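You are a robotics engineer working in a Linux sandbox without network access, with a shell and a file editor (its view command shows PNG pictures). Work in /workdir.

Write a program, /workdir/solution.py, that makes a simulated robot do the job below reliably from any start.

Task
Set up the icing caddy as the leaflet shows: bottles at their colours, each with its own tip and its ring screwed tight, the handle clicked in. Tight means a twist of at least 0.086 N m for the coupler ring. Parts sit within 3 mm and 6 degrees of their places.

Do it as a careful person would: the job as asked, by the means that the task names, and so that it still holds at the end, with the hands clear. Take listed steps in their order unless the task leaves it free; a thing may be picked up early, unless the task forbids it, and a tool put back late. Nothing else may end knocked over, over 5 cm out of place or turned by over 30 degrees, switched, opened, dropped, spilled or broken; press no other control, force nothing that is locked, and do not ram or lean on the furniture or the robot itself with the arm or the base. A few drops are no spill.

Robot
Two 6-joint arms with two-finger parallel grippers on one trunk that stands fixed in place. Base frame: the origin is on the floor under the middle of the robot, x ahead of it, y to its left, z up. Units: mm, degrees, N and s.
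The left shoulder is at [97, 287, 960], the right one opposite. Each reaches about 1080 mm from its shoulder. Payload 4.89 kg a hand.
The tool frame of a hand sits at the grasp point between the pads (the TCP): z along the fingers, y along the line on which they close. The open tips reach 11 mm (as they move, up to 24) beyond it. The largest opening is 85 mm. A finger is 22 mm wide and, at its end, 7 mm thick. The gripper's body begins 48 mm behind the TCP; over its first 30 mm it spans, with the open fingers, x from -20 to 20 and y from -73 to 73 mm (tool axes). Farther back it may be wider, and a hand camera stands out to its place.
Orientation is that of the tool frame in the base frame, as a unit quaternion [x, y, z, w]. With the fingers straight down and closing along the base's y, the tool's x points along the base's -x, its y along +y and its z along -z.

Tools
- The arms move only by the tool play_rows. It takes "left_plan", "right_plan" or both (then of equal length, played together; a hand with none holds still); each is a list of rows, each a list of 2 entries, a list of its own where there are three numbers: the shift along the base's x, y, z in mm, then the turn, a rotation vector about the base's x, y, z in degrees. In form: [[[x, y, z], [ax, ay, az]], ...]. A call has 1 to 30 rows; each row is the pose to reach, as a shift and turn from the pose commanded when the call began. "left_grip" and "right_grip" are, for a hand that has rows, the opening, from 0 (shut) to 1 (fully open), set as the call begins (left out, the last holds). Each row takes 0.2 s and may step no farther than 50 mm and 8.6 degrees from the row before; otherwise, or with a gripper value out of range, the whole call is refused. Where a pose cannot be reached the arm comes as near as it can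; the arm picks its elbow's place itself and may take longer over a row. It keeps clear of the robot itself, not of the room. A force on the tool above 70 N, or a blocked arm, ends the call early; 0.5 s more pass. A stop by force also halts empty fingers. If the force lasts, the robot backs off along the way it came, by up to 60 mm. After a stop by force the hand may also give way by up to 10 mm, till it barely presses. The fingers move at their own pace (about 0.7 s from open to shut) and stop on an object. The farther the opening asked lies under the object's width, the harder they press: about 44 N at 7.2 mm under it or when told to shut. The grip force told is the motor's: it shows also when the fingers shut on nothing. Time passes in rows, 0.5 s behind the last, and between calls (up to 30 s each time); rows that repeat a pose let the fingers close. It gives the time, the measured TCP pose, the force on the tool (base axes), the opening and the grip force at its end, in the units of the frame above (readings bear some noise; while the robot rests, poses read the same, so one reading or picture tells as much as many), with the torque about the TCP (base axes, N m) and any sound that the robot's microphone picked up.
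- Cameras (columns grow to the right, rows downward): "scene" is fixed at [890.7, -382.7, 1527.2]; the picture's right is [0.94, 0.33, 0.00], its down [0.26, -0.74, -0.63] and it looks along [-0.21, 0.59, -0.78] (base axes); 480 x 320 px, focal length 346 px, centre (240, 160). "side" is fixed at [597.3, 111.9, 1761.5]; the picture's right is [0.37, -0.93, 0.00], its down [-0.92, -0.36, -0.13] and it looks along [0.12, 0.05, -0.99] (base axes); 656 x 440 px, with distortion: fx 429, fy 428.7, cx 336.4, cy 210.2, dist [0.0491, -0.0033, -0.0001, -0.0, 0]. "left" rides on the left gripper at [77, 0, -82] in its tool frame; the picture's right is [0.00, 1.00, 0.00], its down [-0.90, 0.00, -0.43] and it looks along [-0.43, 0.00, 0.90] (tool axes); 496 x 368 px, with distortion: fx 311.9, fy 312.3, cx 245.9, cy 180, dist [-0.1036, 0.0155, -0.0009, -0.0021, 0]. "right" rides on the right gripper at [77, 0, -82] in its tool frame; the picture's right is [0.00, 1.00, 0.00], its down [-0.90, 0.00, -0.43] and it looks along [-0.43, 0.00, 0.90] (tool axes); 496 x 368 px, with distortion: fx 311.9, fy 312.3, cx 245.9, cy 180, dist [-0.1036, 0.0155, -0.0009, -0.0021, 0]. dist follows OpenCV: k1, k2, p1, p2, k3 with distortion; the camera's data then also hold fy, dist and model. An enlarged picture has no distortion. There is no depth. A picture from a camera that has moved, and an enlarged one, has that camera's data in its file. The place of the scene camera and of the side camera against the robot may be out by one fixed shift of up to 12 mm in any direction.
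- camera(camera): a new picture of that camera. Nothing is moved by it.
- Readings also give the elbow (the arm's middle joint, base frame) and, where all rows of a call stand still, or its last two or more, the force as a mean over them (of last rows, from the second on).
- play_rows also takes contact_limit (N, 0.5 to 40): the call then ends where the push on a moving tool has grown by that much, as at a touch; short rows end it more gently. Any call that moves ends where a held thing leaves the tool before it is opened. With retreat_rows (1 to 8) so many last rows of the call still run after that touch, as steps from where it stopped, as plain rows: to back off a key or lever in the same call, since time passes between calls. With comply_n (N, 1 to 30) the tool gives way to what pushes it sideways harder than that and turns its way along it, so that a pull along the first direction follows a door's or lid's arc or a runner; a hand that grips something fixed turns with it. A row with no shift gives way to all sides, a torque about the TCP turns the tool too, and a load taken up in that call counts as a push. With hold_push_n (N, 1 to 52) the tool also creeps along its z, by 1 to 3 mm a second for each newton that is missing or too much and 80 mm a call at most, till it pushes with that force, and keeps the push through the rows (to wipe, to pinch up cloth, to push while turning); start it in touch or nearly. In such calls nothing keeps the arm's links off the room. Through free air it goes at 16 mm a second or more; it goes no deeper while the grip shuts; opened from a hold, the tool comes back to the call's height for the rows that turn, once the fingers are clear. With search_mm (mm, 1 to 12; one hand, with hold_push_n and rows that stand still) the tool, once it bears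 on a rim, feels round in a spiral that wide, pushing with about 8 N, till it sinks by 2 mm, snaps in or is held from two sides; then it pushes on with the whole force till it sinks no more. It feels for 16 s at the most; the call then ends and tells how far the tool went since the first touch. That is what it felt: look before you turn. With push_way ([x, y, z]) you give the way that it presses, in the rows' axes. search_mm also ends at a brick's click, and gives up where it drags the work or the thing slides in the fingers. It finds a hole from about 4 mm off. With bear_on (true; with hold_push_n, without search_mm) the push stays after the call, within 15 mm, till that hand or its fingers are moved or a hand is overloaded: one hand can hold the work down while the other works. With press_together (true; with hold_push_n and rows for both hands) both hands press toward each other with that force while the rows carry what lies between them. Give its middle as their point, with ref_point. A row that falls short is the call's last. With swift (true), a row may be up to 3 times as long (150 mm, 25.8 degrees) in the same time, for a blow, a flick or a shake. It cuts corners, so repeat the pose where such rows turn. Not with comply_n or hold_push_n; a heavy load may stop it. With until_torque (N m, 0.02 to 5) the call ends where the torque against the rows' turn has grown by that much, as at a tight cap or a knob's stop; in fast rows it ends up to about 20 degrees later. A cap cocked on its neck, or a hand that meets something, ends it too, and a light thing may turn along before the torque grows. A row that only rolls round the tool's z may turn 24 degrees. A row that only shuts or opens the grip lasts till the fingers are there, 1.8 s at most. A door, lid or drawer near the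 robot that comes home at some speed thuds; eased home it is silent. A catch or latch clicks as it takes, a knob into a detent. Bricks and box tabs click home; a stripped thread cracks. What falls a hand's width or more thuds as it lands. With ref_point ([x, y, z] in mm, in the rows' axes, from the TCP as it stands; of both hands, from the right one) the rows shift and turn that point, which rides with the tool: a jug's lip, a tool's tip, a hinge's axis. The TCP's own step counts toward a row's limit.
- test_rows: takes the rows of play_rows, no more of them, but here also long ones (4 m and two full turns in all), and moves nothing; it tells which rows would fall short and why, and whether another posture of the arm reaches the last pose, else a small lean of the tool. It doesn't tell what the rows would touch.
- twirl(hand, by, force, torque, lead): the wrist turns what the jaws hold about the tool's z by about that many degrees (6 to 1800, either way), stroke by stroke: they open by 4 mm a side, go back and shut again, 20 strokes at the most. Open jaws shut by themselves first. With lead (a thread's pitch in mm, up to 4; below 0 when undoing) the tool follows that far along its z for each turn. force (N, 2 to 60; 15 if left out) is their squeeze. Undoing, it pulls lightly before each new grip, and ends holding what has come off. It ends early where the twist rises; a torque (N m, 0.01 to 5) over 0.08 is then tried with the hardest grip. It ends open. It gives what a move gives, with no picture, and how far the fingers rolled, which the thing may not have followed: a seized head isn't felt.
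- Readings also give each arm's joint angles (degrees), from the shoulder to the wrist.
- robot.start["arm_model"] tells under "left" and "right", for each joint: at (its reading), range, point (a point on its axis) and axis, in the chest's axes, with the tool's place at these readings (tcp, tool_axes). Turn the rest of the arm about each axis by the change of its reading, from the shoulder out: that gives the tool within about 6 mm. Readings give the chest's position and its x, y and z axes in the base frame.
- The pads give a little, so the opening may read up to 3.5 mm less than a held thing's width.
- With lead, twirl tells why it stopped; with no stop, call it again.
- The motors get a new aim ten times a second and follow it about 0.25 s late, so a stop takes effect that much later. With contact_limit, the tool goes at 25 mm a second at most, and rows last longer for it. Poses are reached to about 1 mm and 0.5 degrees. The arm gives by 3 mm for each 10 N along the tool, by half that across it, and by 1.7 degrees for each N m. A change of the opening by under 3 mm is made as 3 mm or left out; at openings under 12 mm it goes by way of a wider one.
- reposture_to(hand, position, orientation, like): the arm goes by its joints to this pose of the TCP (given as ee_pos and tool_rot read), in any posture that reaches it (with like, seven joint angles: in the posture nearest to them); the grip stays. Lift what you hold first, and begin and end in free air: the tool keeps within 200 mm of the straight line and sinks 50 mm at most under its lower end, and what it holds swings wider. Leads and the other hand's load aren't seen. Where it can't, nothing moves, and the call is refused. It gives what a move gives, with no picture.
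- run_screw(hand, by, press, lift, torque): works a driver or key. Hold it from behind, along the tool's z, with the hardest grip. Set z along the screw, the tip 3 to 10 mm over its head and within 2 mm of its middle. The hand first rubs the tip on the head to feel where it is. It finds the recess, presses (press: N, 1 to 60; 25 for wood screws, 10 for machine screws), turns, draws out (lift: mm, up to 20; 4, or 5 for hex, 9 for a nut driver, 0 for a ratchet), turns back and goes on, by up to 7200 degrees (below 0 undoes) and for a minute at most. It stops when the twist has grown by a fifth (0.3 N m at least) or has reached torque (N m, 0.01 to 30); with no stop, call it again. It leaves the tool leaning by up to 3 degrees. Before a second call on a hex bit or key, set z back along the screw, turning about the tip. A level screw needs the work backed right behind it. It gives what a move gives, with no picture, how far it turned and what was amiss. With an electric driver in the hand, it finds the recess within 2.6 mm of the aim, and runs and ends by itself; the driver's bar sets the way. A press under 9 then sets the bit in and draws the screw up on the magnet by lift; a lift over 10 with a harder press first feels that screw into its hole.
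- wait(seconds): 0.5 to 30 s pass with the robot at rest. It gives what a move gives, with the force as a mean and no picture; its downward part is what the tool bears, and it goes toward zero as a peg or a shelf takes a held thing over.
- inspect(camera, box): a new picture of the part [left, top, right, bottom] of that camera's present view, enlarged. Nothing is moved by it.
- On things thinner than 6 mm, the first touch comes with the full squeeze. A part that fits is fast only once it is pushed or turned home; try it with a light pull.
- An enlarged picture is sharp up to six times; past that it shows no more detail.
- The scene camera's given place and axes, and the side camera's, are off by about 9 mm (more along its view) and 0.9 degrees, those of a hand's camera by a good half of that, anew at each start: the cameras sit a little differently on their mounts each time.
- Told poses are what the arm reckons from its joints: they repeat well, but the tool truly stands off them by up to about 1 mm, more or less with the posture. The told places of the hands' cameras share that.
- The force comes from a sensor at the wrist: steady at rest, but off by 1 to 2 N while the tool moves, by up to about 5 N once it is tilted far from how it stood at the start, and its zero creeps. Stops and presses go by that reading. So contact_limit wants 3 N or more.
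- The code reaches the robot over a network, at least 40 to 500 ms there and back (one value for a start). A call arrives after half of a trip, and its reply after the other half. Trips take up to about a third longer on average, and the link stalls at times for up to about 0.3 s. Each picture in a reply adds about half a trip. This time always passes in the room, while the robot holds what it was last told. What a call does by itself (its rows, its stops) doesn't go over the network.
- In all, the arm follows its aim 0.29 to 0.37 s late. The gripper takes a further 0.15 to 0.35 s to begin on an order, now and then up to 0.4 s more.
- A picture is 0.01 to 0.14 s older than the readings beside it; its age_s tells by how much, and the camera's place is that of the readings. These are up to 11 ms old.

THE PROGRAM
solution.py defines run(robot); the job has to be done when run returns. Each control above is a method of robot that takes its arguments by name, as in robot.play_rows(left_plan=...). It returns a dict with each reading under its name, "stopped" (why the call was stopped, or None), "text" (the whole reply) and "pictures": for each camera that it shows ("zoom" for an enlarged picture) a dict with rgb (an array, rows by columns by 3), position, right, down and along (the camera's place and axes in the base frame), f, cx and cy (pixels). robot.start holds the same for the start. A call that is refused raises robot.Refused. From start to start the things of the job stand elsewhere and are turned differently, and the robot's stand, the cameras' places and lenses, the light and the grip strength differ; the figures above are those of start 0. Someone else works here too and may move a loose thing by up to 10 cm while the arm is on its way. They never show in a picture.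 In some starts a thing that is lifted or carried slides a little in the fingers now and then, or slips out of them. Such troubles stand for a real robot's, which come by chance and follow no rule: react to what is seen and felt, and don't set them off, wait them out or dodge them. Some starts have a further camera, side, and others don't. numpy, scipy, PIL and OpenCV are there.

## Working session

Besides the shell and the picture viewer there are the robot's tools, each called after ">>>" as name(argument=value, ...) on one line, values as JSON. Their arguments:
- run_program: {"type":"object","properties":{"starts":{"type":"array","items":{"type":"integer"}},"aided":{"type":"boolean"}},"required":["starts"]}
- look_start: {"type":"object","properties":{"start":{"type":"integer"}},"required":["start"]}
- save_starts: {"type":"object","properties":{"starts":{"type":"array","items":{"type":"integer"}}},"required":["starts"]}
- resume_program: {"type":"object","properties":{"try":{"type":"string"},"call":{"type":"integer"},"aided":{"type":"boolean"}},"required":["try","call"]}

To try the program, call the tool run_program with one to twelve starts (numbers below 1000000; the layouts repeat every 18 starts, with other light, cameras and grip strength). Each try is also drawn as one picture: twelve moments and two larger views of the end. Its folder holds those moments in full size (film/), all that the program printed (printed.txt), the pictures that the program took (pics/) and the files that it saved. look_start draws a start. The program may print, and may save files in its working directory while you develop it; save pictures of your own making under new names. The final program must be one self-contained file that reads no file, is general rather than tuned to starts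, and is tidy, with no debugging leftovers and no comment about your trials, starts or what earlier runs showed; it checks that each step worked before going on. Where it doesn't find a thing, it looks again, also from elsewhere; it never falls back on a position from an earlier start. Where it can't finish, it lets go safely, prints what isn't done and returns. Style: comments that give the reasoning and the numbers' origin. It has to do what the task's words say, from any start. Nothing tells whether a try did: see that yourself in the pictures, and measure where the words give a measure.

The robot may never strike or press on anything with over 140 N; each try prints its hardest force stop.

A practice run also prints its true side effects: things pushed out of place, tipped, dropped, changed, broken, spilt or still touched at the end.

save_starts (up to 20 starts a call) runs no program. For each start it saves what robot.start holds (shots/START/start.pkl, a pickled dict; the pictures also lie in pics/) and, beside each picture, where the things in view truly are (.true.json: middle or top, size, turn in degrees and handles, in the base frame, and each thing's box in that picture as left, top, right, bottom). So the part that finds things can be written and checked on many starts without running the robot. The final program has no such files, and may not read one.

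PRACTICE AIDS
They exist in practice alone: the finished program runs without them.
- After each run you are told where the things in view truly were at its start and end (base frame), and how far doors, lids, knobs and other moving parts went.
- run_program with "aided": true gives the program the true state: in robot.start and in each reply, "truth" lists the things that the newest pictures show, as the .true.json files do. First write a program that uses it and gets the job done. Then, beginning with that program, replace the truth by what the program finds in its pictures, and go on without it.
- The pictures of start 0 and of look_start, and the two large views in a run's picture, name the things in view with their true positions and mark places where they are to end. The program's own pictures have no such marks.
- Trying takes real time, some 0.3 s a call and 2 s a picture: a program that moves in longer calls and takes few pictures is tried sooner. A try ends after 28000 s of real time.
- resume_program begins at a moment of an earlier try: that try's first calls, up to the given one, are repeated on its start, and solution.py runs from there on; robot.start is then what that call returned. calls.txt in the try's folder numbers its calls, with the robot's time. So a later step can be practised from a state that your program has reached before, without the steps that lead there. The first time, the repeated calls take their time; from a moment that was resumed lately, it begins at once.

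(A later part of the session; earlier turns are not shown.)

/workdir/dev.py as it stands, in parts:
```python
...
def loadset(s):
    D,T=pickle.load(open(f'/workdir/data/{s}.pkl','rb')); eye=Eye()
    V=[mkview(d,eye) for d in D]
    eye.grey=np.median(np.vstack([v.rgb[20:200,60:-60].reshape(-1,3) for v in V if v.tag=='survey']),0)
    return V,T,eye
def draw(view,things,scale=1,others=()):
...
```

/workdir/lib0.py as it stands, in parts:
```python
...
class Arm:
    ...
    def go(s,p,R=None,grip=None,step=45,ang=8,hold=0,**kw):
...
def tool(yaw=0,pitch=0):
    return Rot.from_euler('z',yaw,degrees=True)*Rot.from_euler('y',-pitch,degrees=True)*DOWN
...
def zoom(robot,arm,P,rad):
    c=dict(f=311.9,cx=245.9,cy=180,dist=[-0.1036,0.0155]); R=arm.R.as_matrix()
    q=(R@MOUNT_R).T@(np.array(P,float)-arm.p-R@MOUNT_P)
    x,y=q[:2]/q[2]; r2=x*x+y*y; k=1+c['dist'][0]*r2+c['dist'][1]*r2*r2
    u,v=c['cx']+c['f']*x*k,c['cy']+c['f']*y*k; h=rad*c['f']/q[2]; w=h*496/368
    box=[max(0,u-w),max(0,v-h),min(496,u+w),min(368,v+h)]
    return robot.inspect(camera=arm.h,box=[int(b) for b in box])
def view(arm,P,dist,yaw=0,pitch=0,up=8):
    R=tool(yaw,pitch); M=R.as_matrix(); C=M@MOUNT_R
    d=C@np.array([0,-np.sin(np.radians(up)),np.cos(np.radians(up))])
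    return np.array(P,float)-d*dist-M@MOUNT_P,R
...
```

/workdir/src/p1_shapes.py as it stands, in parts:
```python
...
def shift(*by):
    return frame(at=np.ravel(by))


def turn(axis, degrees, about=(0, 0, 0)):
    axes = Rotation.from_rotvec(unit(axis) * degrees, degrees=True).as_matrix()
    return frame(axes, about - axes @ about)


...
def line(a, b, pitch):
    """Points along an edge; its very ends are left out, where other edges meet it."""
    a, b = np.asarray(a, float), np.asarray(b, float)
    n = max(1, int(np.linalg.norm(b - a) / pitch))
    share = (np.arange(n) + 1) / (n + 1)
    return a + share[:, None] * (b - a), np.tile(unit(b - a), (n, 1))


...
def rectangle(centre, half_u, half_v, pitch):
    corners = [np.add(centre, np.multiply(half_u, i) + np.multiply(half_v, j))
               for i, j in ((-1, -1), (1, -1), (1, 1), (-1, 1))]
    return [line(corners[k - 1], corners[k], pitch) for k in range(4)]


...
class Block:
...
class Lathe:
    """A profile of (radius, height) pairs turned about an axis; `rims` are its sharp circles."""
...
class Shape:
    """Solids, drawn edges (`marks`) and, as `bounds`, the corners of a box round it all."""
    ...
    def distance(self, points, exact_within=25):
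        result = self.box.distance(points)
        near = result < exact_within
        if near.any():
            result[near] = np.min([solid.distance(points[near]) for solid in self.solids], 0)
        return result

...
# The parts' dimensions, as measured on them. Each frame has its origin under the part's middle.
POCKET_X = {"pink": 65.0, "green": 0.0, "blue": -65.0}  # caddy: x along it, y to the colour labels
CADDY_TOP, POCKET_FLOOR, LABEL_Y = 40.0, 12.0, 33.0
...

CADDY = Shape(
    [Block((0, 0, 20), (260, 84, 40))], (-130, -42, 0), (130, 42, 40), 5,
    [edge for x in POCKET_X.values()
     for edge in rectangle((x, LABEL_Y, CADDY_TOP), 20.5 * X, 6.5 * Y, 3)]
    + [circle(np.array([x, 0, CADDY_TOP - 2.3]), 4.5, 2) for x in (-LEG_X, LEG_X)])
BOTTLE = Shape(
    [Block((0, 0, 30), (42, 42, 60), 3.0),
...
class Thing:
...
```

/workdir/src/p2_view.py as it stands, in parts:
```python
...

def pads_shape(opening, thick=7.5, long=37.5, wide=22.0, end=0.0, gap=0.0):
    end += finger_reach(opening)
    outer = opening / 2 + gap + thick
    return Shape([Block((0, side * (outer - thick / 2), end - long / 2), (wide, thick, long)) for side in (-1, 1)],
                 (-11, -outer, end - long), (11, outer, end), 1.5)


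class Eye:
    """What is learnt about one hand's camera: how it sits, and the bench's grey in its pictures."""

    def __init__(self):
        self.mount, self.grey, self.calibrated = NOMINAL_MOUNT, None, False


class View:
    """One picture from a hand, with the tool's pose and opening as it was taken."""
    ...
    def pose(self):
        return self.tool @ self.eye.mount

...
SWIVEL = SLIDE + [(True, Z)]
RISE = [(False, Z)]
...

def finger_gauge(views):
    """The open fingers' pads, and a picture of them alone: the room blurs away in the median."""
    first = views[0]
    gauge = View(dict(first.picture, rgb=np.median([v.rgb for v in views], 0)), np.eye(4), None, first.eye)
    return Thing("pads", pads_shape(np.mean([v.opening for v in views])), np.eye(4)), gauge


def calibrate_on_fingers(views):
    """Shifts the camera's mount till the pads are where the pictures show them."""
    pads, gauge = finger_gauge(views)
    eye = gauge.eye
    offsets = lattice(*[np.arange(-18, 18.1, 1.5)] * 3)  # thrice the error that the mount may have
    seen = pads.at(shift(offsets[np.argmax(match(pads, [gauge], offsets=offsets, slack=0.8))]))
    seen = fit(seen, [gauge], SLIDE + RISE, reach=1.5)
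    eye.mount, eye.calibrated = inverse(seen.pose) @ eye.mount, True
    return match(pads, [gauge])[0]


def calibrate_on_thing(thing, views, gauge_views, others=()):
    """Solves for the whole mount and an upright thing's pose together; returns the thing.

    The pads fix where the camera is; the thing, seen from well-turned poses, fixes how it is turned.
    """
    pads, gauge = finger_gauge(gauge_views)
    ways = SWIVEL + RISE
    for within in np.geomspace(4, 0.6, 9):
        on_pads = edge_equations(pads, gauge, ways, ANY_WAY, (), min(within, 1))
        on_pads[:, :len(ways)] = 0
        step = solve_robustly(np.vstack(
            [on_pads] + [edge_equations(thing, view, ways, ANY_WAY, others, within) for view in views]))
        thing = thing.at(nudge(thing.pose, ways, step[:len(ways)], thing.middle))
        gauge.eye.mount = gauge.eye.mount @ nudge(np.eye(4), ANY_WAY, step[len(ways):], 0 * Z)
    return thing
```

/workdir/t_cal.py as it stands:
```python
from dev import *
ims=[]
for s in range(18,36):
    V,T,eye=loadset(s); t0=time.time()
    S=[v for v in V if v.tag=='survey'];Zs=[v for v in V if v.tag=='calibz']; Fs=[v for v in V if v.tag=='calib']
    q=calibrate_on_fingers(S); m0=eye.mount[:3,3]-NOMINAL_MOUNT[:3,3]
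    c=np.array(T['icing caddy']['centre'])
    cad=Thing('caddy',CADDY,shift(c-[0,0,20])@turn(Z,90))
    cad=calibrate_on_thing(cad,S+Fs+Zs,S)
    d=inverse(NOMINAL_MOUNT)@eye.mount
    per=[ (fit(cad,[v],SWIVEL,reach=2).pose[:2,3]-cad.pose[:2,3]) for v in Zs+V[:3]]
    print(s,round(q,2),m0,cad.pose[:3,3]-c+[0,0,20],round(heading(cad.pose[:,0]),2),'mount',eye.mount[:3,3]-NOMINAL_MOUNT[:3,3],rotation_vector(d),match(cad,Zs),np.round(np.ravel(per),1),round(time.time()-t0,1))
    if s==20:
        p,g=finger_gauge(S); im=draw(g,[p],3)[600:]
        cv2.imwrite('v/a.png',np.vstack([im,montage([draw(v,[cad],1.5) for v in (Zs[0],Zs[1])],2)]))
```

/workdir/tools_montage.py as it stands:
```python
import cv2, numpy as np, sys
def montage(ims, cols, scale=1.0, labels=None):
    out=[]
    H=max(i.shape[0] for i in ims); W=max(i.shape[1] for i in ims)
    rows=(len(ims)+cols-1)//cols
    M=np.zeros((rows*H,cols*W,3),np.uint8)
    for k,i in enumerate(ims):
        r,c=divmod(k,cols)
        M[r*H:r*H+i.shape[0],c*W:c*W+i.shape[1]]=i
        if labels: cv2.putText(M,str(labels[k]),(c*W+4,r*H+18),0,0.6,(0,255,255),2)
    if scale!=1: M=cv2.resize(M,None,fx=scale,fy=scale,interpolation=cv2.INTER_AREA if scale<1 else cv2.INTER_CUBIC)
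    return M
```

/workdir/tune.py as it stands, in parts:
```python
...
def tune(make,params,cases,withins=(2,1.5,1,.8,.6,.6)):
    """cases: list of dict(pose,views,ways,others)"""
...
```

View /workdir/v/a.png

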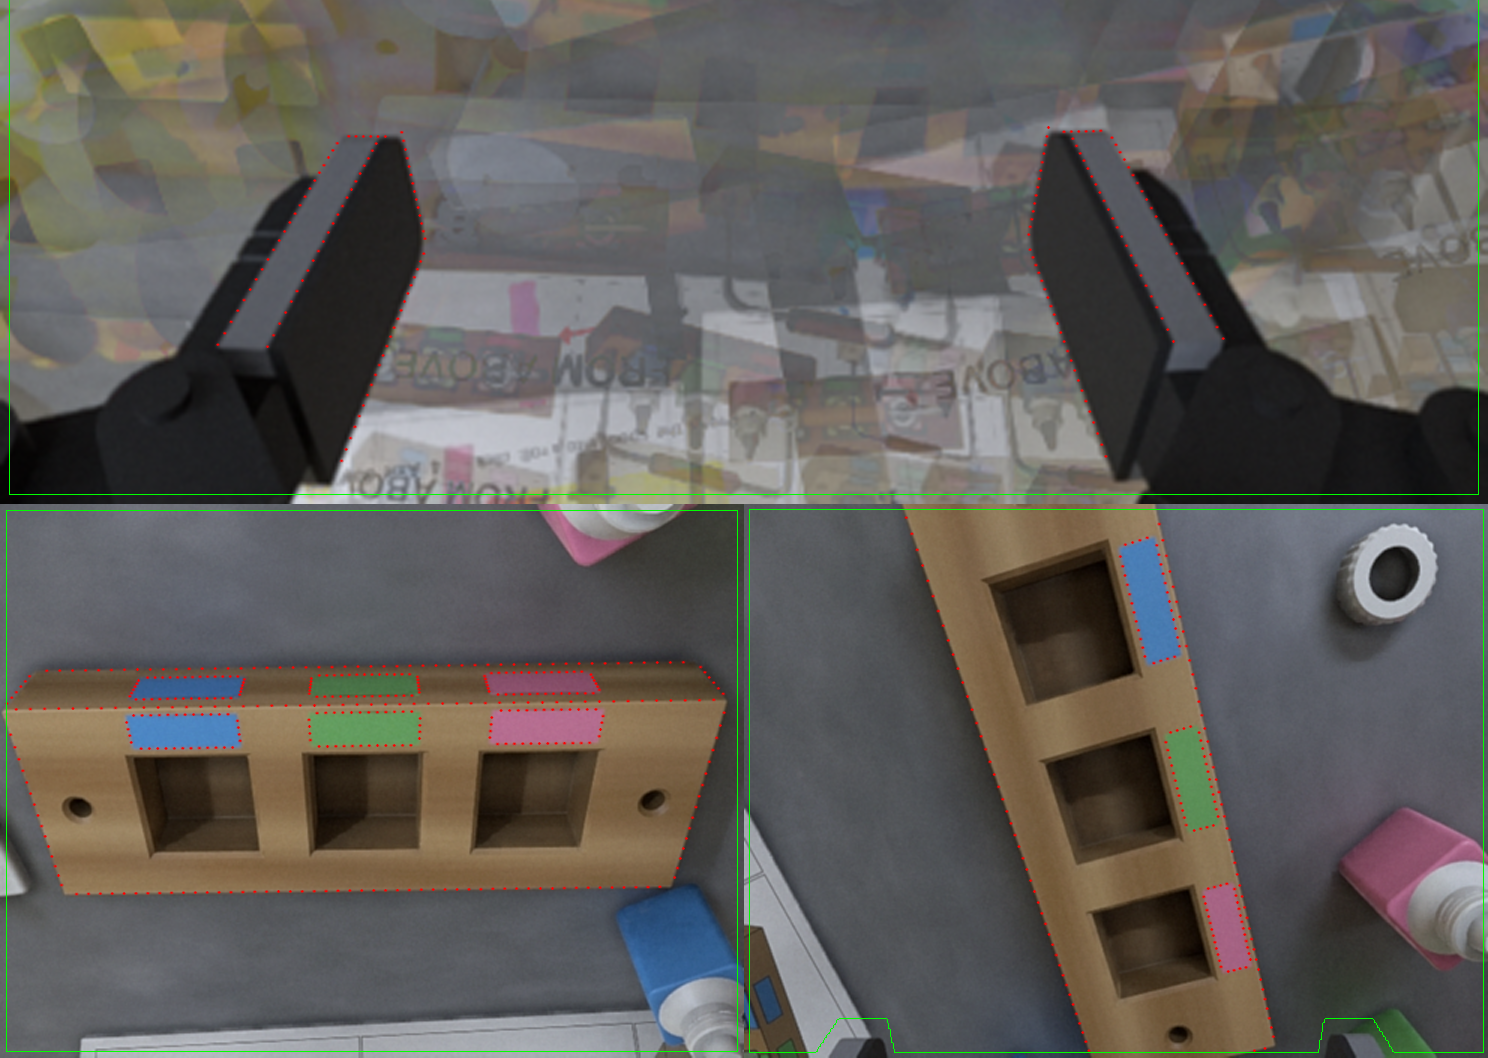

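```bash
cd /workdir && python - <<'E'
s=open('src/p1_shapes.py').read()
s=s.replace('{"pink": 65.0, "green": 0.0, "blue": -65.0}','{"pink": 66.0, "green": 0.0, "blue": -66.0}')
a=s.index('CADDY = Shape('); b=s.index('BOTTLE = Shape(')
s=s[:a]+'''CADDY = Shape(
    [Block((0, 0, 22.5), (260, 84, 35))], (-130, -42, 0), (130, 42, 40), 5,
    [edge for x in POCKET_X.values()
     for edge in rectangle((x, LABEL_Y, 40.8), 20.1 * X, 6.6 * Y, 3)
     + rectangle((x, 42.1, 23.3), 20.2 * X, 9.9 * Z, 4)])
'''+s[b:]
s=s.replace('''        if near.any():
            result[near]''','''        if near.any() and self.solids:
            result[near]''')
open('src/p1_shapes.py','w').write(s)
s=open('src/p2_view.py').read()
a=s.index('def pads_shape'); b=s.index('class Eye')
s=s[:a]+'''def pad_edges(side):
    """The clear edges of a fully open finger's pad: of its light flank and of its dark face."""
    corners = np.array([(10.1, 50.0, -26), (10.1, 50.0, 9.1), (10.1, 43.1, 9.1), (10.1, 44.8, -26),
                        (10.1, 44.8, 9.1), (5.0, 43.1, 12.0), (-11.7, 43.1, 12.0), (-11.7, 43.1, -24)])
    corners *= (1, side, 1)
    return [line(corners[a], corners[b], 1.2) for a, b in ((0, 1), (1, 2), (3, 4), (5, 6), (6, 7))]


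OPEN_PADS = Thing("pads", Shape([], (0, 0, 0), (0, 0, 0), 1, pad_edges(-1) + pad_edges(1)), np.eye(4))


'''+s[b:]
a=s.index('def finger_gauge'); b=s.index('def calibrate_on_fingers')
s=s[:a]+'''def finger_gauge(views):
    """A picture of the open fingers alone, in the tool's frame: the room blurs away in the median."""
    alone = dict(views[0].picture, rgb=np.median([view.rgb for view in views], 0))
    return View(alone, np.eye(4), None, views[0].eye)


'''+s[b:]
s=s.replace("pads, gauge = finger_gauge(views)\n    eye = gauge.eye","pads, gauge, eye = OPEN_PADS, finger_gauge(views), views[0].eye")
s=s.replace("pads, gauge = finger_gauge(gauge_views)\n    ways = SWIVEL + RISE","pads, gauge, ways = OPEN_PADS, finger_gauge(gauge_views), SWIVEL + RISE")
open('src/p2_view.py','w').write(s)
E
sed -i 's/p,g=finger_gauge(S); im=draw(g,\[p\],3)/p,g=OPEN_PADS,finger_gauge(S); im=draw(g,[p],3)/' t_cal.py; python t_cal.py | cut -c1-150
cat lib0.py > solution.py; cat >> solution.py <<'E'

def run(robot):
    L=Arm(robot,'left'); R=Arm(robot,'right'); D=[]; T={}
    def keep(o,tag):
        c=list(o['pictures'].values())[0]
        for t in o['truth']: T[t['name']+str(t.get('centre') if 'ring' in t['name'] else '')]=t
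        D.append(dict(tag=tag,cam=c,p=L.last['left_ee_pos'],q=L.last['left_tool_rot'],w=L.last['left_grip_width']))
    R.go([430,-330,1080],tool(0,0))
    for p,yaw,pitch in (([700,330,1080],10,0),([820,300,1040],5,5),([800,130,1040],-10,5),([760,-30,1030],-20,10),([660,-30,1070],-10,0),([680,160,1080],0,0)):
        o=L.go(p,tool(yaw,pitch),hold=2)
        keep(robot.camera(camera='left'),'survey')
    C=np.array(T['icing caddy']['centre'])+[0,0,20]
    for yaw,pitch,dist in ((-75,5,260),(75,-5,260)):
        p,r=view(L,C,dist,yaw,pitch,10)
        o=L.go(p,r,hold=2)
        keep(robot.camera(camera='left'),'calib')
    for name,t in list(T.items()):
        P=np.array(t['centre'])
        if 'tip' in name: rad,dist=32,220
        elif 'ring' in name: rad,dist=32,220
        elif 'icing bottle' in name: rad,dist=65,240
        elif name=='nozzle stand': rad,dist=70,260
        elif name=='caddy handle': rad,dist=130,340
        else: continue
        for yaw,pitch in ((-45,18),(35,5)):
            p,r=view(L,P,dist,yaw,pitch,10)
            L.go([L.p[0],L.p[1],1000]); L.go([p[0],p[1],1000],r); o=L.go(p,r,hold=2)
            if 'out of reach' in o['text'] or o['stopped']: print('OOR',name,p); continue
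            keep(zoom(robot,L,P,rad),name)
    pickle.dump((D,T),open('data.pkl','wb'))
E
```

```text
18 0.7 [ 7.65 -1.87  2.92] [-0.25 -0.82 -1.39] 89.97 mount [ 7.01 -1.5   2.46] [ 0.54 -0.25 -0.07] [0.68] [-0.   0.3  0.   0.1  0.1 -0.  -0.  -0.   0.
19 0.7 [ 0.77 -0.07 13.73] [ 0.09 -0.37 -0.15] 89.98 mount [ 0.34 -0.5  13.19] [ 0.45  0.07 -0.26] [0.71] [-0.   0.2 -0.   0.2  0.1 -0.  -0.1 -0.   0.
20 0.7 [ 7.26  1.43 -5.53] [-0.03 -0.42 -0.55] 89.96 mount [ 7.05  2.34 -5.91] [ 0.12 -0.23  0.43] [0.68] [ 0.  -0.1  0.   0.1  0.  -0.  -0.   0.2  0.
21 0.7 [-6.06 -3.73  8.74] [ 0.04 -0.16 -1.23] 89.99 mount [-6.38 -2.74  8.27] [ 0.27 -0.33  0.38] [0.65] [-0.   0.1  0.1 -0.  -0.1 -0.2  0.   0.1 -0.
22 0.69 [-3.   -1.9   0.05] [ 0.94 -0.53 -1.91] 89.99 mount [-3.88 -2.44 -0.52] [ 0.61  0.15 -0.18] [0.67] [-0.   0.1  0.1  0.1 -0.  -0.  -0.   0.1  0
23 0.72 [ 0.58 -4.05  0.65] [-0.75  0.88 -0.97] 89.97 mount [ 0.73 -4.17  1.28] [0.01 0.11 0.01] [0.69] [-0.   0.1 -0.1 -0.2  0.1 -0.1  0.  -0.1 -0.2 
24 0.71 [0.98 3.51 5.1 ] [0.34 0.23 0.02] 89.99 mount [0.83 3.11 4.71] [ 0.15  0.18 -0.08] [0.7] [ 0.1 -0.1 -0.   0.2  0.  -0.1 -0.  -0.  -0.2 -0.1  0
25 0.66 [-2.85 -0.28 -0.59] [ 0.31  0.11 -0.98] 90.0 mount [-2.75 -0.21 -0.97] [-0.15 -0.25 -0.41] [0.65] [-0.   0.1 -0.   0.1 -0.  -0.   0.  -0.2  0.
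26 0.7 [-4.45  2.94 -2.5 ] [-0.04 -0.16 -1.95] 89.96 mount [-3.88  3.27 -1.15] [-0.43 -0.02  0.31] [0.67] [-0.   0.1  0.  -0.   0.  -0.1 -0.   0.3 -0.
27 0.64 [ 4.09  1.4  -5.07] [-0.14 -0.18 -1.54] 90.03 mount [ 4.47  1.83 -3.25] [-0.24 -0.53 -0.55] [0.67] [-0.   0.1  0.1 -0.2  0.1  0.1 -0.   0.2  0
28 0.68 [1.91 2.47 2.98] [ 0.    0.22 -0.57] 89.98 mount [1.12 2.96 1.22] [ 0.65 -0.38 -0.19] [0.69] [ 0.1  0.3  0.  -0.1 -0.  -0.1  0.   0.1 -0.1 -0.
29 0.71 [0.86 0.79 1.95] [-0.25 -0.62 -0.91] 89.96 mount [0.63 0.78 1.45] [ 0.22 -0.01  0.01] [0.69] [ 0.  -0.   0.   0.3  0.1  0.  -0.1  0.1  0.1 -0.
30 0.69 [-0.45 -0.34 -2.29] [-0.03  0.28 -0.94] 89.99 mount [-0.81 -0.42 -2.75] [0.38 0.14 0.2 ] [0.67] [-0.   0.1 -0.1  0.2  0.2 -0.1 -0.1  0.  -0.3 
31 0.69 [-4.18  0.67  3.16] [-0.39 -0.55 -0.73] 89.95 mount [-4.56  1.86  2.36] [ 0.29 -0.52  0.23] [0.69] [ 0.1 -0.1  0.   0.2 -0.  -0.  -0.   0.2 -0
32 0.7 [ 1.26 -4.   -6.04] [-0.2  -0.09 -0.31] 90.0 mount [ 1.28 -2.53 -6.74] [ 0.06 -0.55  0.37] [0.7] [ 0.   0.   0.   0.1 -0.  -0.  -0.   0.3 -0.2 
33 0.7 [ 4.52 -2.11 -2.27] [-0.33 -0.7  -1.88] 90.0 mount [ 4.45 -2.77 -2.03] [-0.03  0.32 -0.01] [0.69] [-0.  -0.1  0.1 -0.  -0.   0.1  0.   0.   0.4
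34 0.71 [-3.71 -1.44 -1.79] [ 0.1   0.39 -0.49] 90.0 mount [-4.   -2.45 -2.27] [ 0.2   0.49 -0.07] [0.7] [ 0.   0.2 -0.1 -0.   0.  -0.2  0.  -0.3 -0.1
35 0.7 [-8.65 -4.08  9.43] [ 0.6   1.49 -0.59] 90.08 mount [-8.79 -3.7   9.09] [ 0.1  -0.33 -0.24] [0.67] [-0.   0.2 -0.1  0.   0.  -0.2  0.  -0.1 -0.
```

>>> run_program(starts=[36,41,43], aided=true)

```text
start 36: the program ran to its end; ended at 153 s after 102 calls; force stops 0; side effects: none; picture: runs/014_start36/film.png
truly, at the start (base frame, mm): pink icing bottle middle [739.0, 322.0, 785.0], turned -54.0 degrees; silver icing tip middle [941.0, -16.0, 767.0], turned -35.0 degrees; green icing bottle middle [731.0, 402.0, 785.0], turned -45.0 degrees; gold icing tip middle [884.0, -117.0, 757.0], turned 41.0 degrees; blue icing bottle middle [954.0, 318.0, 785.0], turned -95.0 degrees; black icing tip middle [971.0, 83.0, 747.0], turned -106.0 degrees; coupler ring middle [672.0, -6.0, 748.0], turned -88.0 degrees; coupler ring middle [707.0, 48.0, 748.0], turned -90.0 degrees; coupler ring middle [704.0, -101.0, 748.0], turned 177.0 degrees; caddy handle middle [863.0, 487.0, 819.0], turned 1.0 degrees; glass storage jar middle [419.0, 661.0, 1030.0], turned 9.0 degrees; golden syrup bottle middle [278.0, 633.0, 1031.0], turned -1.0 degrees; tape spool middle [808.0, -372.0, 825.0], turned 155.0 degrees; empty core middle [808.0, -372.0, 824.0], turned 108.0 degrees; handle rest middle [863.0, 487.0, 757.0], turned -89.0 degrees; wide tape dispenser middle [776.0, -389.0, 797.0], turned -90.0 degrees
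truly, at the end (base frame, mm): pink icing bottle middle [739.0, 322.0, 785.0], turned -54.0 degrees; silver icing tip middle [941.0, -16.0, 767.0], turned -35.0 degrees; green icing bottle middle [731.0, 402.0, 785.0], turned -45.0 degrees; gold icing tip middle [884.0, -117.0, 757.0], turned 41.0 degrees; blue icing bottle middle [954.0, 318.0, 785.0], turned -95.0 degrees; black icing tip middle [971.0, 83.0, 747.0], turned -106.0 degrees; coupler ring middle [672.0, -6.0, 748.0], turned -88.0 degrees; coupler ring middle [707.0, 48.0, 748.0], turned -90.0 degrees; coupler ring middle [704.0, -101.0, 748.0], turned 177.0 degrees; caddy handle middle [863.0, 487.0, 819.0], turned 1.0 degrees; nozzle stand middle [923.0, 23.0, 751.0], turned -87.0 degrees; icing caddy middle [836.0, 200.0, 760.0], turned -90.0 degrees; leaflet middle [1098.0, 232.0, 873.0], turned -89.0 degrees; tape spool middle [808.0, -372.0, 825.0], turned 155.0 degrees; empty core middle [808.0, -372.0, 824.0], turned 108.0 degrees
OOR green icing bottle [707.03323    425.96677    930.94027153]
OOR caddy handle [ 800.00539149  549.99460851 1048.32885373]
OOR caddy handle [ 834.15212973  466.80050377 1062.49157129]

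start 41: the program ran to its end; ended at 155 s after 103 calls; force stops 0; side effects: none; picture: runs/014_start41/film.png
truly, at the start (base frame, mm): pink icing bottle middle [807.0, 484.0, 785.0], turned 42.0 degrees; silver icing tip middle [749.0, 48.0, 757.0], turned -153.0 degrees; green icing bottle middle [684.0, 376.0, 785.0], turned 145.0 degrees; gold icing tip middle [790.0, -43.0, 757.0], turned 152.0 degrees; blue icing bottle middle [894.0, 499.0, 785.0], turned -106.0 degrees; black icing tip middle [783.0, 103.0, 757.0], turned -53.0 degrees; coupler ring middle [741.0, 193.0, 748.0], turned 96.0 degrees; coupler ring middle [661.0, 166.0, 748.0], turned -53.0 degrees; coupler ring middle [736.0, -13.0, 748.0], turned 96.0 degrees; caddy handle middle [834.0, 584.0, 819.0], turned 5.0 degrees; glass storage jar middle [419.0, 761.0, 1030.0], turned 9.0 degrees; lid middle [419.0, 761.0, 1115.0], turned 9.0 degrees; handle rest middle [834.0, 584.0, 757.0], turned -85.0 degrees; tape spool middle [808.0, -272.0, 825.0], turned 155.0 degrees; empty core middle [808.0, -272.0, 824.0], turned 108.0 degrees; nozzle stand middle [856.0, 75.0, 751.0], turned -90.0 degrees
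truly, at the end (base frame, mm): pink icing bottle middle [807.0, 484.0, 785.0], turned 42.0 degrees; silver icing tip middle [749.0, 48.0, 757.0], turned -153.0 degrees; green icing bottle middle [684.0, 376.0, 785.0], turned 145.0 degrees; gold icing tip middle [790.0, -43.0, 757.0], turned 152.0 degrees; blue icing bottle middle [894.0, 499.0, 785.0], turned -106.0 degrees; black icing tip middle [783.0, 103.0, 757.0], turned -53.0 degrees; coupler ring middle [741.0, 193.0, 748.0], turned 96.0 degrees; coupler ring middle [661.0, 166.0, 748.0], turned -53.0 degrees; coupler ring middle [736.0, -13.0, 748.0], turned 96.0 degrees; caddy handle middle [834.0, 584.0, 819.0], turned 5.0 degrees; nozzle stand middle [856.0, 75.0, 751.0], turned -90.0 degrees; leaflet middle [1023.0, 221.0, 873.0], turned -83.0 degrees; icing caddy middle [836.0, 300.0, 760.0], turned -90.0 degrees; tape spool middle [808.0, -272.0, 825.0], turned 155.0 degrees; empty core middle [808.0, -272.0, 824.0], turned 108.0 degrees; wide tape dispenser middle [776.0, -289.0, 797.0], turned -90.0 degrees
OOR blue icing bottle [870.03323    522.96677    930.94027153]
OOR caddy handle [ 771.00539149  646.99460851 1048.32885373]

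start 43: the program ran to its end; ended at 153 s after 102 calls; force stops 1, the hardest at 70 N; side effects: none; picture: runs/014_start43/film.png
truly, at the start (base frame, mm): pink icing bottle middle [877.0, 382.0, 785.0], turned -85.0 degrees; silver icing tip middle [957.0, -34.0, 767.0], turned -121.0 degrees; green icing bottle middle [736.0, 383.0, 785.0], turned 140.0 degrees; gold icing tip middle [773.0, -109.0, 757.0], turned -5.0 degrees; blue icing bottle middle [991.0, 266.0, 785.0], turned -141.0 degrees; black icing tip middle [866.0, -2.0, 757.0], turned 20.0 degrees; coupler ring middle [744.0, 124.0, 748.0], turned 50.0 degrees; coupler ring middle [753.0, 59.0, 748.0], turned -69.0 degrees; coupler ring middle [718.0, -43.0, 748.0], turned -30.0 degrees; caddy handle middle [849.0, 479.0, 819.0], turned -2.0 degrees
truly, at the end (base frame, mm): pink icing bottle middle [877.0, 382.0, 785.0], turned -85.0 degrees; silver icing tip middle [957.0, -34.0, 767.0], turned -121.0 degrees; green icing bottle middle [736.0, 383.0, 785.0], turned 140.0 degrees; gold icing tip middle [773.0, -109.0, 757.0], turned -5.0 degrees; blue icing bottle middle [991.0, 266.0, 785.0], turned -141.0 degrees; black icing tip middle [866.0, -2.0, 757.0], turned 20.0 degrees; coupler ring middle [744.0, 124.0, 748.0], turned 50.0 degrees; coupler ring middle [753.0, 59.0, 748.0], turned -69.0 degrees; coupler ring middle [718.0, -43.0, 748.0], turned -30.0 degrees; caddy handle middle [849.0, 479.0, 819.0], turned -2.0 degrees; nozzle stand middle [957.0, -34.0, 751.0], turned -121.0 degrees; icing caddy middle [886.0, 200.0, 760.0], turned -90.0 degrees; leaflet middle [1168.0, 108.0, 873.0], turned -91.0 degrees; tape spool middle [858.0, -372.0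, 825.0], turned 155.0 degrees; empty core middle [858.0, -372.0, 824.0], turned 108.0 degrees
OOR green icing bottle [712.03323    406.96677    930.94027153]
OOR caddy handle [ 786.00539149  541.99460851 1048.32885373]
OOR caddy handle [ 820.15212973  458.80050377 1062.49157129]
```

```bash
cd /workdir && for s in 36 41 43; do cp runs/014_start$s/data.pkl data/$s.pkl; done; ls runs/014_start43 runs/014_start43/film; grep -n -i -E "stop|reach|block" runs/014_start4[13]/calls.txt runs/014_start36/calls.txt | cut -c1-330 | head -20; head -c 1200 runs/014_start43/calls.txt
```

```text
runs/014_start43:
calls.txt
data.pkl
film
film.png
pics
printed.txt
solution.py

runs/014_start43/film:
00_0s.png
01_12s.png
02_28s.png
03_39s.png
04_50s.png
05_63s.png
06_81s.png
07_93s.png
08_105s.png
09_117s.png
10_142s.png
11_153s.png
1 1.9 s play_rows
2 4.3 s play_rows
3 4.3 s camera
4 6.1 s play_rows
5 6.2 s camera
6 8.2 s play_rows
7 8.2 s camera
8 10.2 s play_rows
9 10.3 s camera
10 12.1 s play_rows
11 12.1 s camera
12 14.3 s play_rows
13 14.4 s camera
14 17.5 s play_rows
15 17.6 s camera
16 22.6 s play_rows
17 22.7 s camera
18 23.9 s play_rows
19 27.8 s play_rows
20 29.4 s play_rows
21 29.4 s inspect
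22 30.6 s play_rows
23 33.5 s play_rows
24 35.1 s play_rows
25 35.2 s inspect
26 36.3 s play_rows
27 39.2 s play_rows
28 41.0 s play_rows
29 41.0 s inspect
30 42.4 s play_rows
31 43.4 s play_rows
32 45.1 s play_rows
33 45.2 s inspect
34 46.7 s play_rows
35 50.2 s play_rows
36 51.5 s play_rows
37 52.6 s play_rows
38 57.1 s play_rows
39 58.7 s play_rows
40 58.7 s inspect
41 60.0 s play_rows
42 63.1 s play_rows
43 64.9 s play_rows
44 65.0 s inspect
45 66.4 s play_rows
46 69.3 s play_rows
47 71.1 s play_rows
48 71.2 s inspect
49 72.7 s play_rows
50 75.8 s play_rows
51 77.4 s play_rows
52 77.4 s inspect
53 78.8 s play_rows
54 80.9 s play_rows
55 82.4 s play_rows
56 82.5 s inspect
57 83.7 s play_rows
58 86.6 s play_rows
59 88.3 s play_rows
60 88.4 s inspect
61 89.8 s play_rows
62 92.7 s play_rows
63 94.5 s play_rows
```

View /workdir/runs/014_start43/film.png

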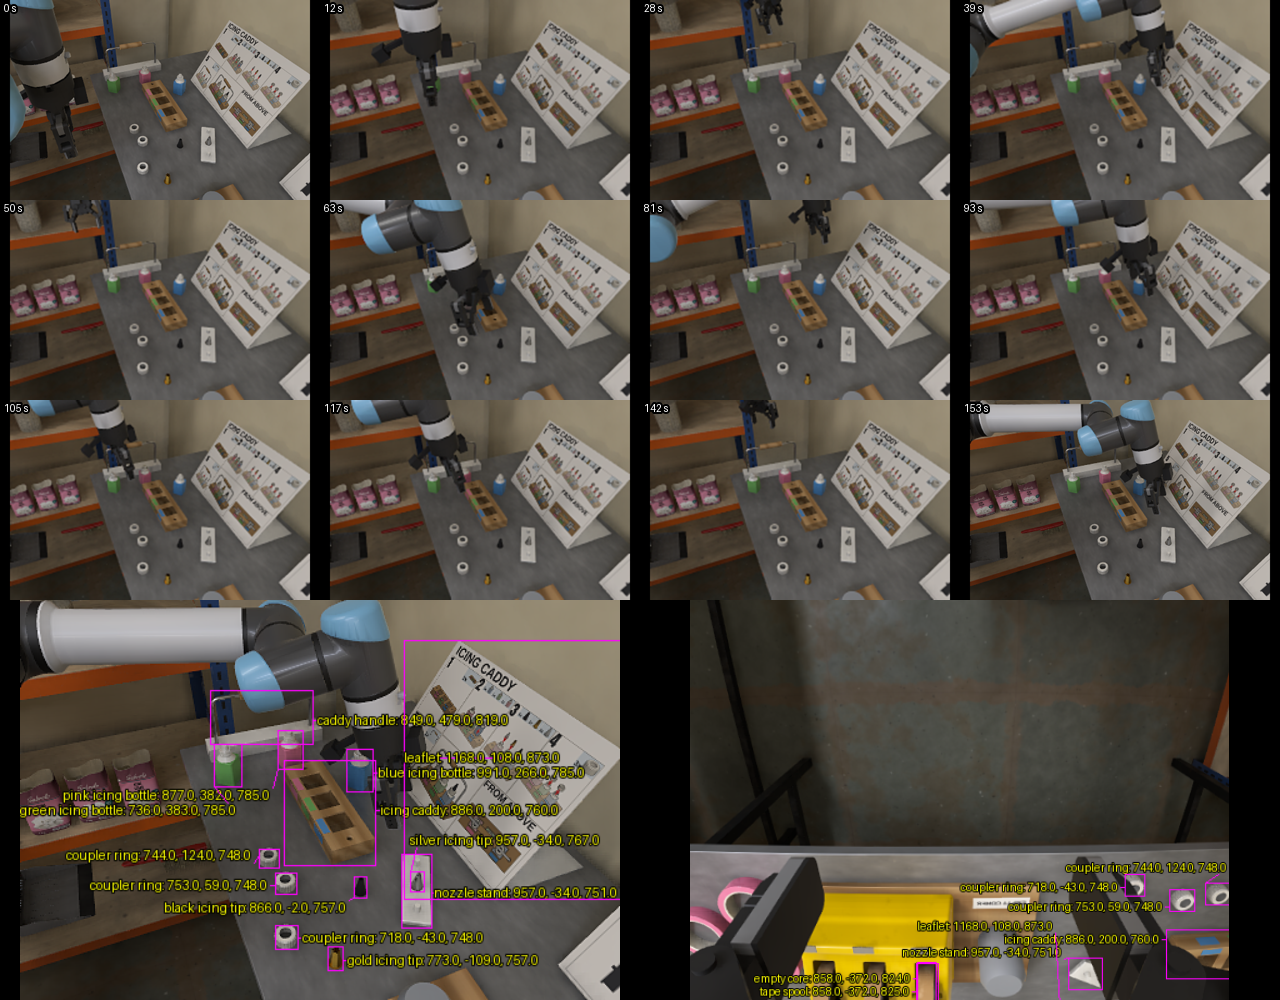

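```bash
cd /workdir && cat >> dev.py <<'E'
def calibrated(s):
    import os
    V,T,eye=loadset(s); S=[v for v in V if v.tag=='survey']; A=[v for v in V if v.tag in('survey','calib','calibz')]
    calibrate_on_fingers(S); c=np.array(T['icing caddy']['centre'])
    cad=calibrate_on_thing(Thing('caddy',CADDY,shift(c-[0,0,20])@turn(Z,90)),A,S)
    return V,T,eye,cad
def truth_thing(name,t,off=np.zeros(3)):
    c=np.array(t['centre'])+off; R=turn(Z,t['yaw'])
    if 'tip' in name: sh=TIPS[name.split()[0]]
    elif 'ring' in name: sh=RING
    elif 'icing bottle' in name: sh=BOTTLE
    elif name=='nozzle stand': sh=RACK
    elif name=='handle rest': sh=REST; R=turn(Z,t['yaw']+90)
    elif name=='caddy handle': sh=HANDLE
    elif name=='icing caddy': sh=CADDY; R=turn(Z,t['yaw']+180)
    else: return None
    return Thing(name,sh,shift(c)@R@shift(-sh.box.centre))
E
cat > t_show.py <<'E'
from dev import *
ims=[]
for s in (41,43):
    V,T,eye,cad=calibrated(s); off=cad.pose[:3,3]+[0,0,20]-T['icing caddy']['centre']; print(off)
    for v in V:
        if 'tip' in v.tag: ims.append(draw(v,[truth_thing(v.tag,T[v.tag],off)],1)[20:350,70:430])
cv2.imwrite('v/a.png',montage(ims,4))
E
python t_show.py
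```

```text
[ 0.3   0.34 -0.59]
[-0.38 -0.09 -1.34]
```

View /workdir/v/a.png

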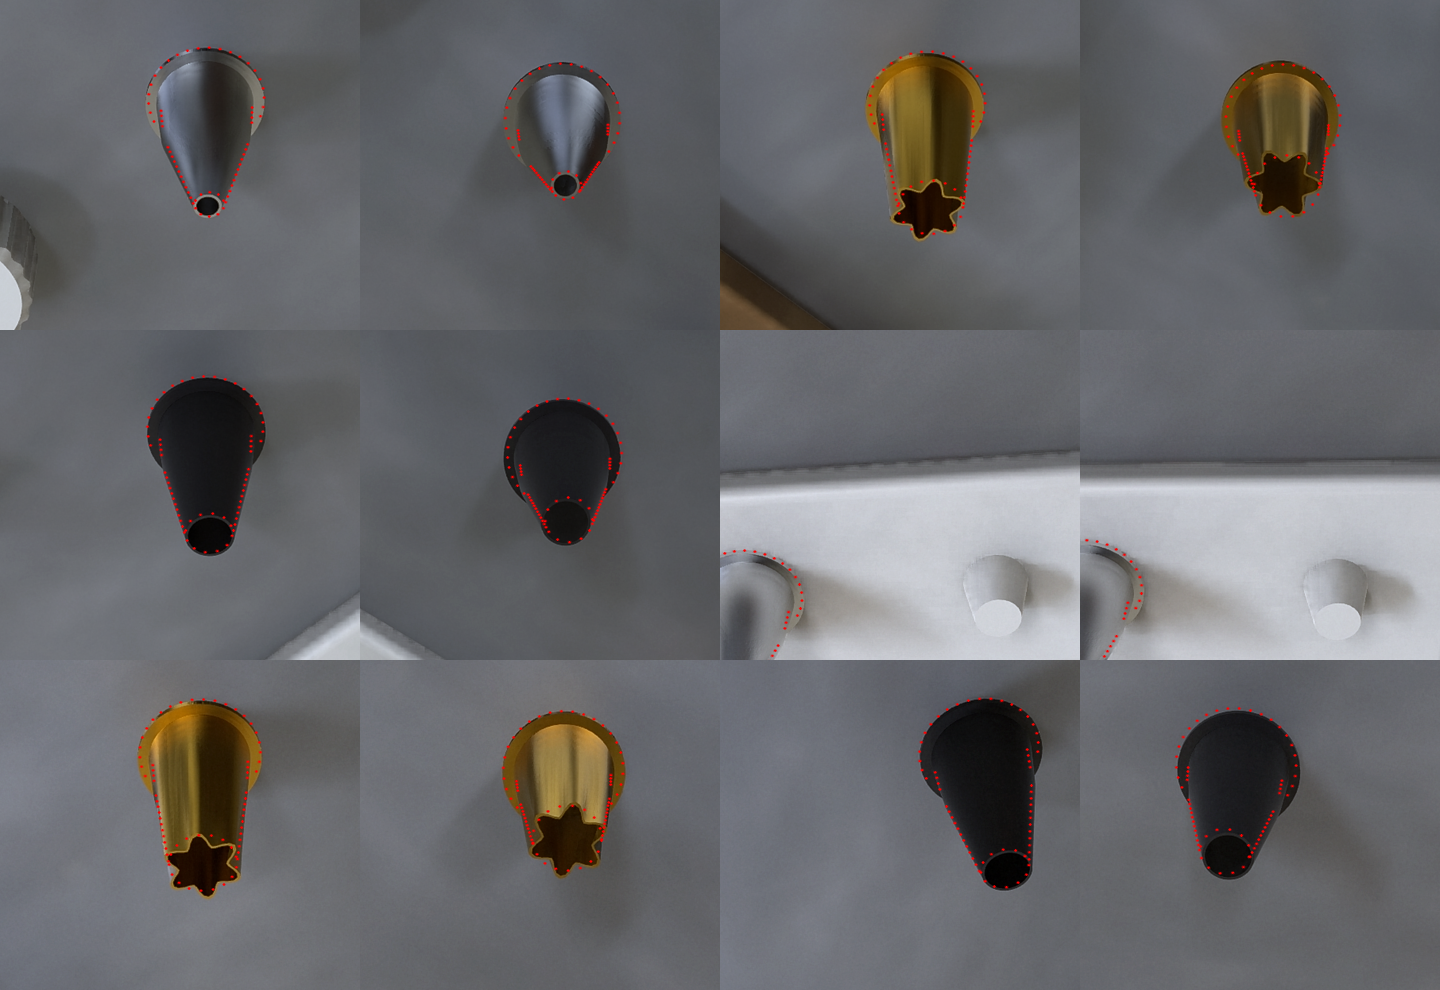

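```bash
cd /workdir && cat > t_tune2.py <<'E'
from tune import *
sets={s:calibrated(s) for s in (36,41,43)}
def cases(key,ways=SLIDE,tags=None):
    out=[]
    for s,(V,T,eye,cad) in sets.items():
        off=cad.pose[:3,3]+[0,0,20]-T['icing caddy']['centre']
        allt={k:truth_thing(k,t,off) for k,t in T.items()}; allt={k:t for k,t in allt.items() if t}
        for k,t in T.items():
            if key in k and not t.get('tilt',0)>20:
                vs=[v for v in V if v.tag==k or (tags and v.tag in tags)]
                if vs: out.append(dict(pose=allt[k].pose,views=vs,ways=ways,others=[o for n,o in allt.items() if n!=k and not('handle' in k and 'handle' in n)],name=k))
    return out
ims=[]
def tip(rf=11,t=1,r0=8.9,r1=8.2,z1=13,nose=3,h=34):
    return Shape([Lathe([(0,0),(rf,0),(rf,t),(r0,t),(r1,z1),(nose,h),(0,h)],(2,3,5))],(-11,-11,0),(11,11,34),1.53)
for n,nose in (('silver',2.2),('gold',5.5),('black',4.2)):
    C=cases(n); p=tune(tip,dict(rf=11,t=1,r0=8.9,r1=8.2,z1=13,nose=nose,h=34),C)
    ims.append(draw(C[-1]['views'][0] if n!='silver' else C[0]['views'][0],[Thing('t',tip(**p),C[-1 if n!='silver' else 0]['pose'])]))
def ring(ro=17,rt=16,zt=16,h=17,ri=9.7,zi=14):
    return Shape([Lathe([(13.4,0),(ro,0),(ro,zt),(rt,h),(ri,h),(ri,zi),(13.4,zi),(13.4,0)],(1,3,4))],(-17,-17,0),(17,17,17),2.03)
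C=cases('ring'); p=tune(ring,dict(ro=17,rt=16,h=17,ri=9.7),C)
ims+=[draw(v,[Thing('t',ring(**p),C[1]['pose'])]) for v in C[1]['views']]
def bottle(w=42,hb=60,rd=3,rs=19.3,zs=60,rn=12.8,zn=68,rn2=12.8,zt=82,r0=7.5,r1=6,h=91):
    return Shape([Block((0,0,hb/2),(w,w,hb),rd),Lathe([(0,55),(rs,55),(rs,zs),(rn,zn),(rn2,zt),(r0,zt),(r1,h),(0,h)],(2,4,6))],(-21,-21,0),(21,21,91),2.53)
C=cases('icing bottle',SWIVEL); p=tune(bottle,dict(w=42,hb=60,rd=3,rs=19.3,zs=60.2,rn=12.8,zn=68,rn2=12.8,zt=82,r0=7.5,r1=6,h=91),C)
ims+=[draw(v,[Thing('t',bottle(**p),C[3]['pose'])]) for v in C[3]['views']]
def rack(l=150,w=48,h=10,rd=2,r0=6.5,r1=4.5,top=22,pitch=50):
    return Shape([Block((0,0,h/2),(l,w,h),rd)]+[Lathe([(0,9),(r0,9),(r1,top),(0,top)],(2,),shift(x,0,0)) for x in (-pitch,0,pitch)],(-75,-24,0),(75,24,22),3.1)
C=cases('nozzle',SWIVEL); p=tune(rack,dict(l=150,w=48,h=10,rd=2,r0=5,r1=3.8,top=22,pitch=50),C)
ims+=[draw(v,[Thing('t',rack(**p),C[1]['pose'])]) for v in C[1]['views']]
cv2.imwrite('v/a.png',montage(ims,3))
def rest(l=270,w=50,h=34,rd=1):
    return Shape([Block((0,0,h/2),(l,w,h),rd)],(-135,-25,0),(135,25,34),5.1)
C=cases('handle rest',SWIVEL,('survey','calib','caddy handle')); p=tune(rest,dict(l=270,w=50,h=34,rd=1),C)
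E
python t_tune2.py
```

```text
rf=11.26(±0.02) t=1.49(±0.09) r0=9.21(±0.02) r1=8.13(±0.07) z1=13.26(±0.29) nose=1.96(±0.03) h=34.53(±0.10)
rf=11.29(±0.02) t=1.40(±0.07) r0=9.16(±0.02) r1=8.16(±0.07) z1=13.27(±0.60) nose=5.73(±0.02) h=34.74(±0.09)
rf=11.28(±0.02) t=1.03(±0.09) r0=9.98(±0.64) r1=8.11(±0.11) z1=12.64(±0.62) nose=3.96(±0.03) h=35.35(±0.09)
ro=16.97(±0.01) rt=15.57(±0.01) h=18.05(±0.03) ri=9.75(±0.01)
w=41.35(±0.02) hb=64.39(±0.07) rd=3.46(±0.05) rs=19.46(±0.64) zs=61.20(±0.64) rn=12.67(±0.04) zn=68.00(±0.64) rn2=12.50(±0.01) zt=82.65(±0.04) r0=7.78(±0.04) r1=5.82(±0.02) h=92.60(±0.04)
l=149.92(±0.05) w=47.25(±0.03) h=10.33(±0.10) rd=2.32(±0.06) r0=6.62(±0.05) r1=4.50(±0.02) top=22.32(±0.07) pitch=50.07(±0.03)
l=270.44(±0.09) w=50.34(±0.04) h=33.33(±0.04) rd=0.07(±0.64)
```

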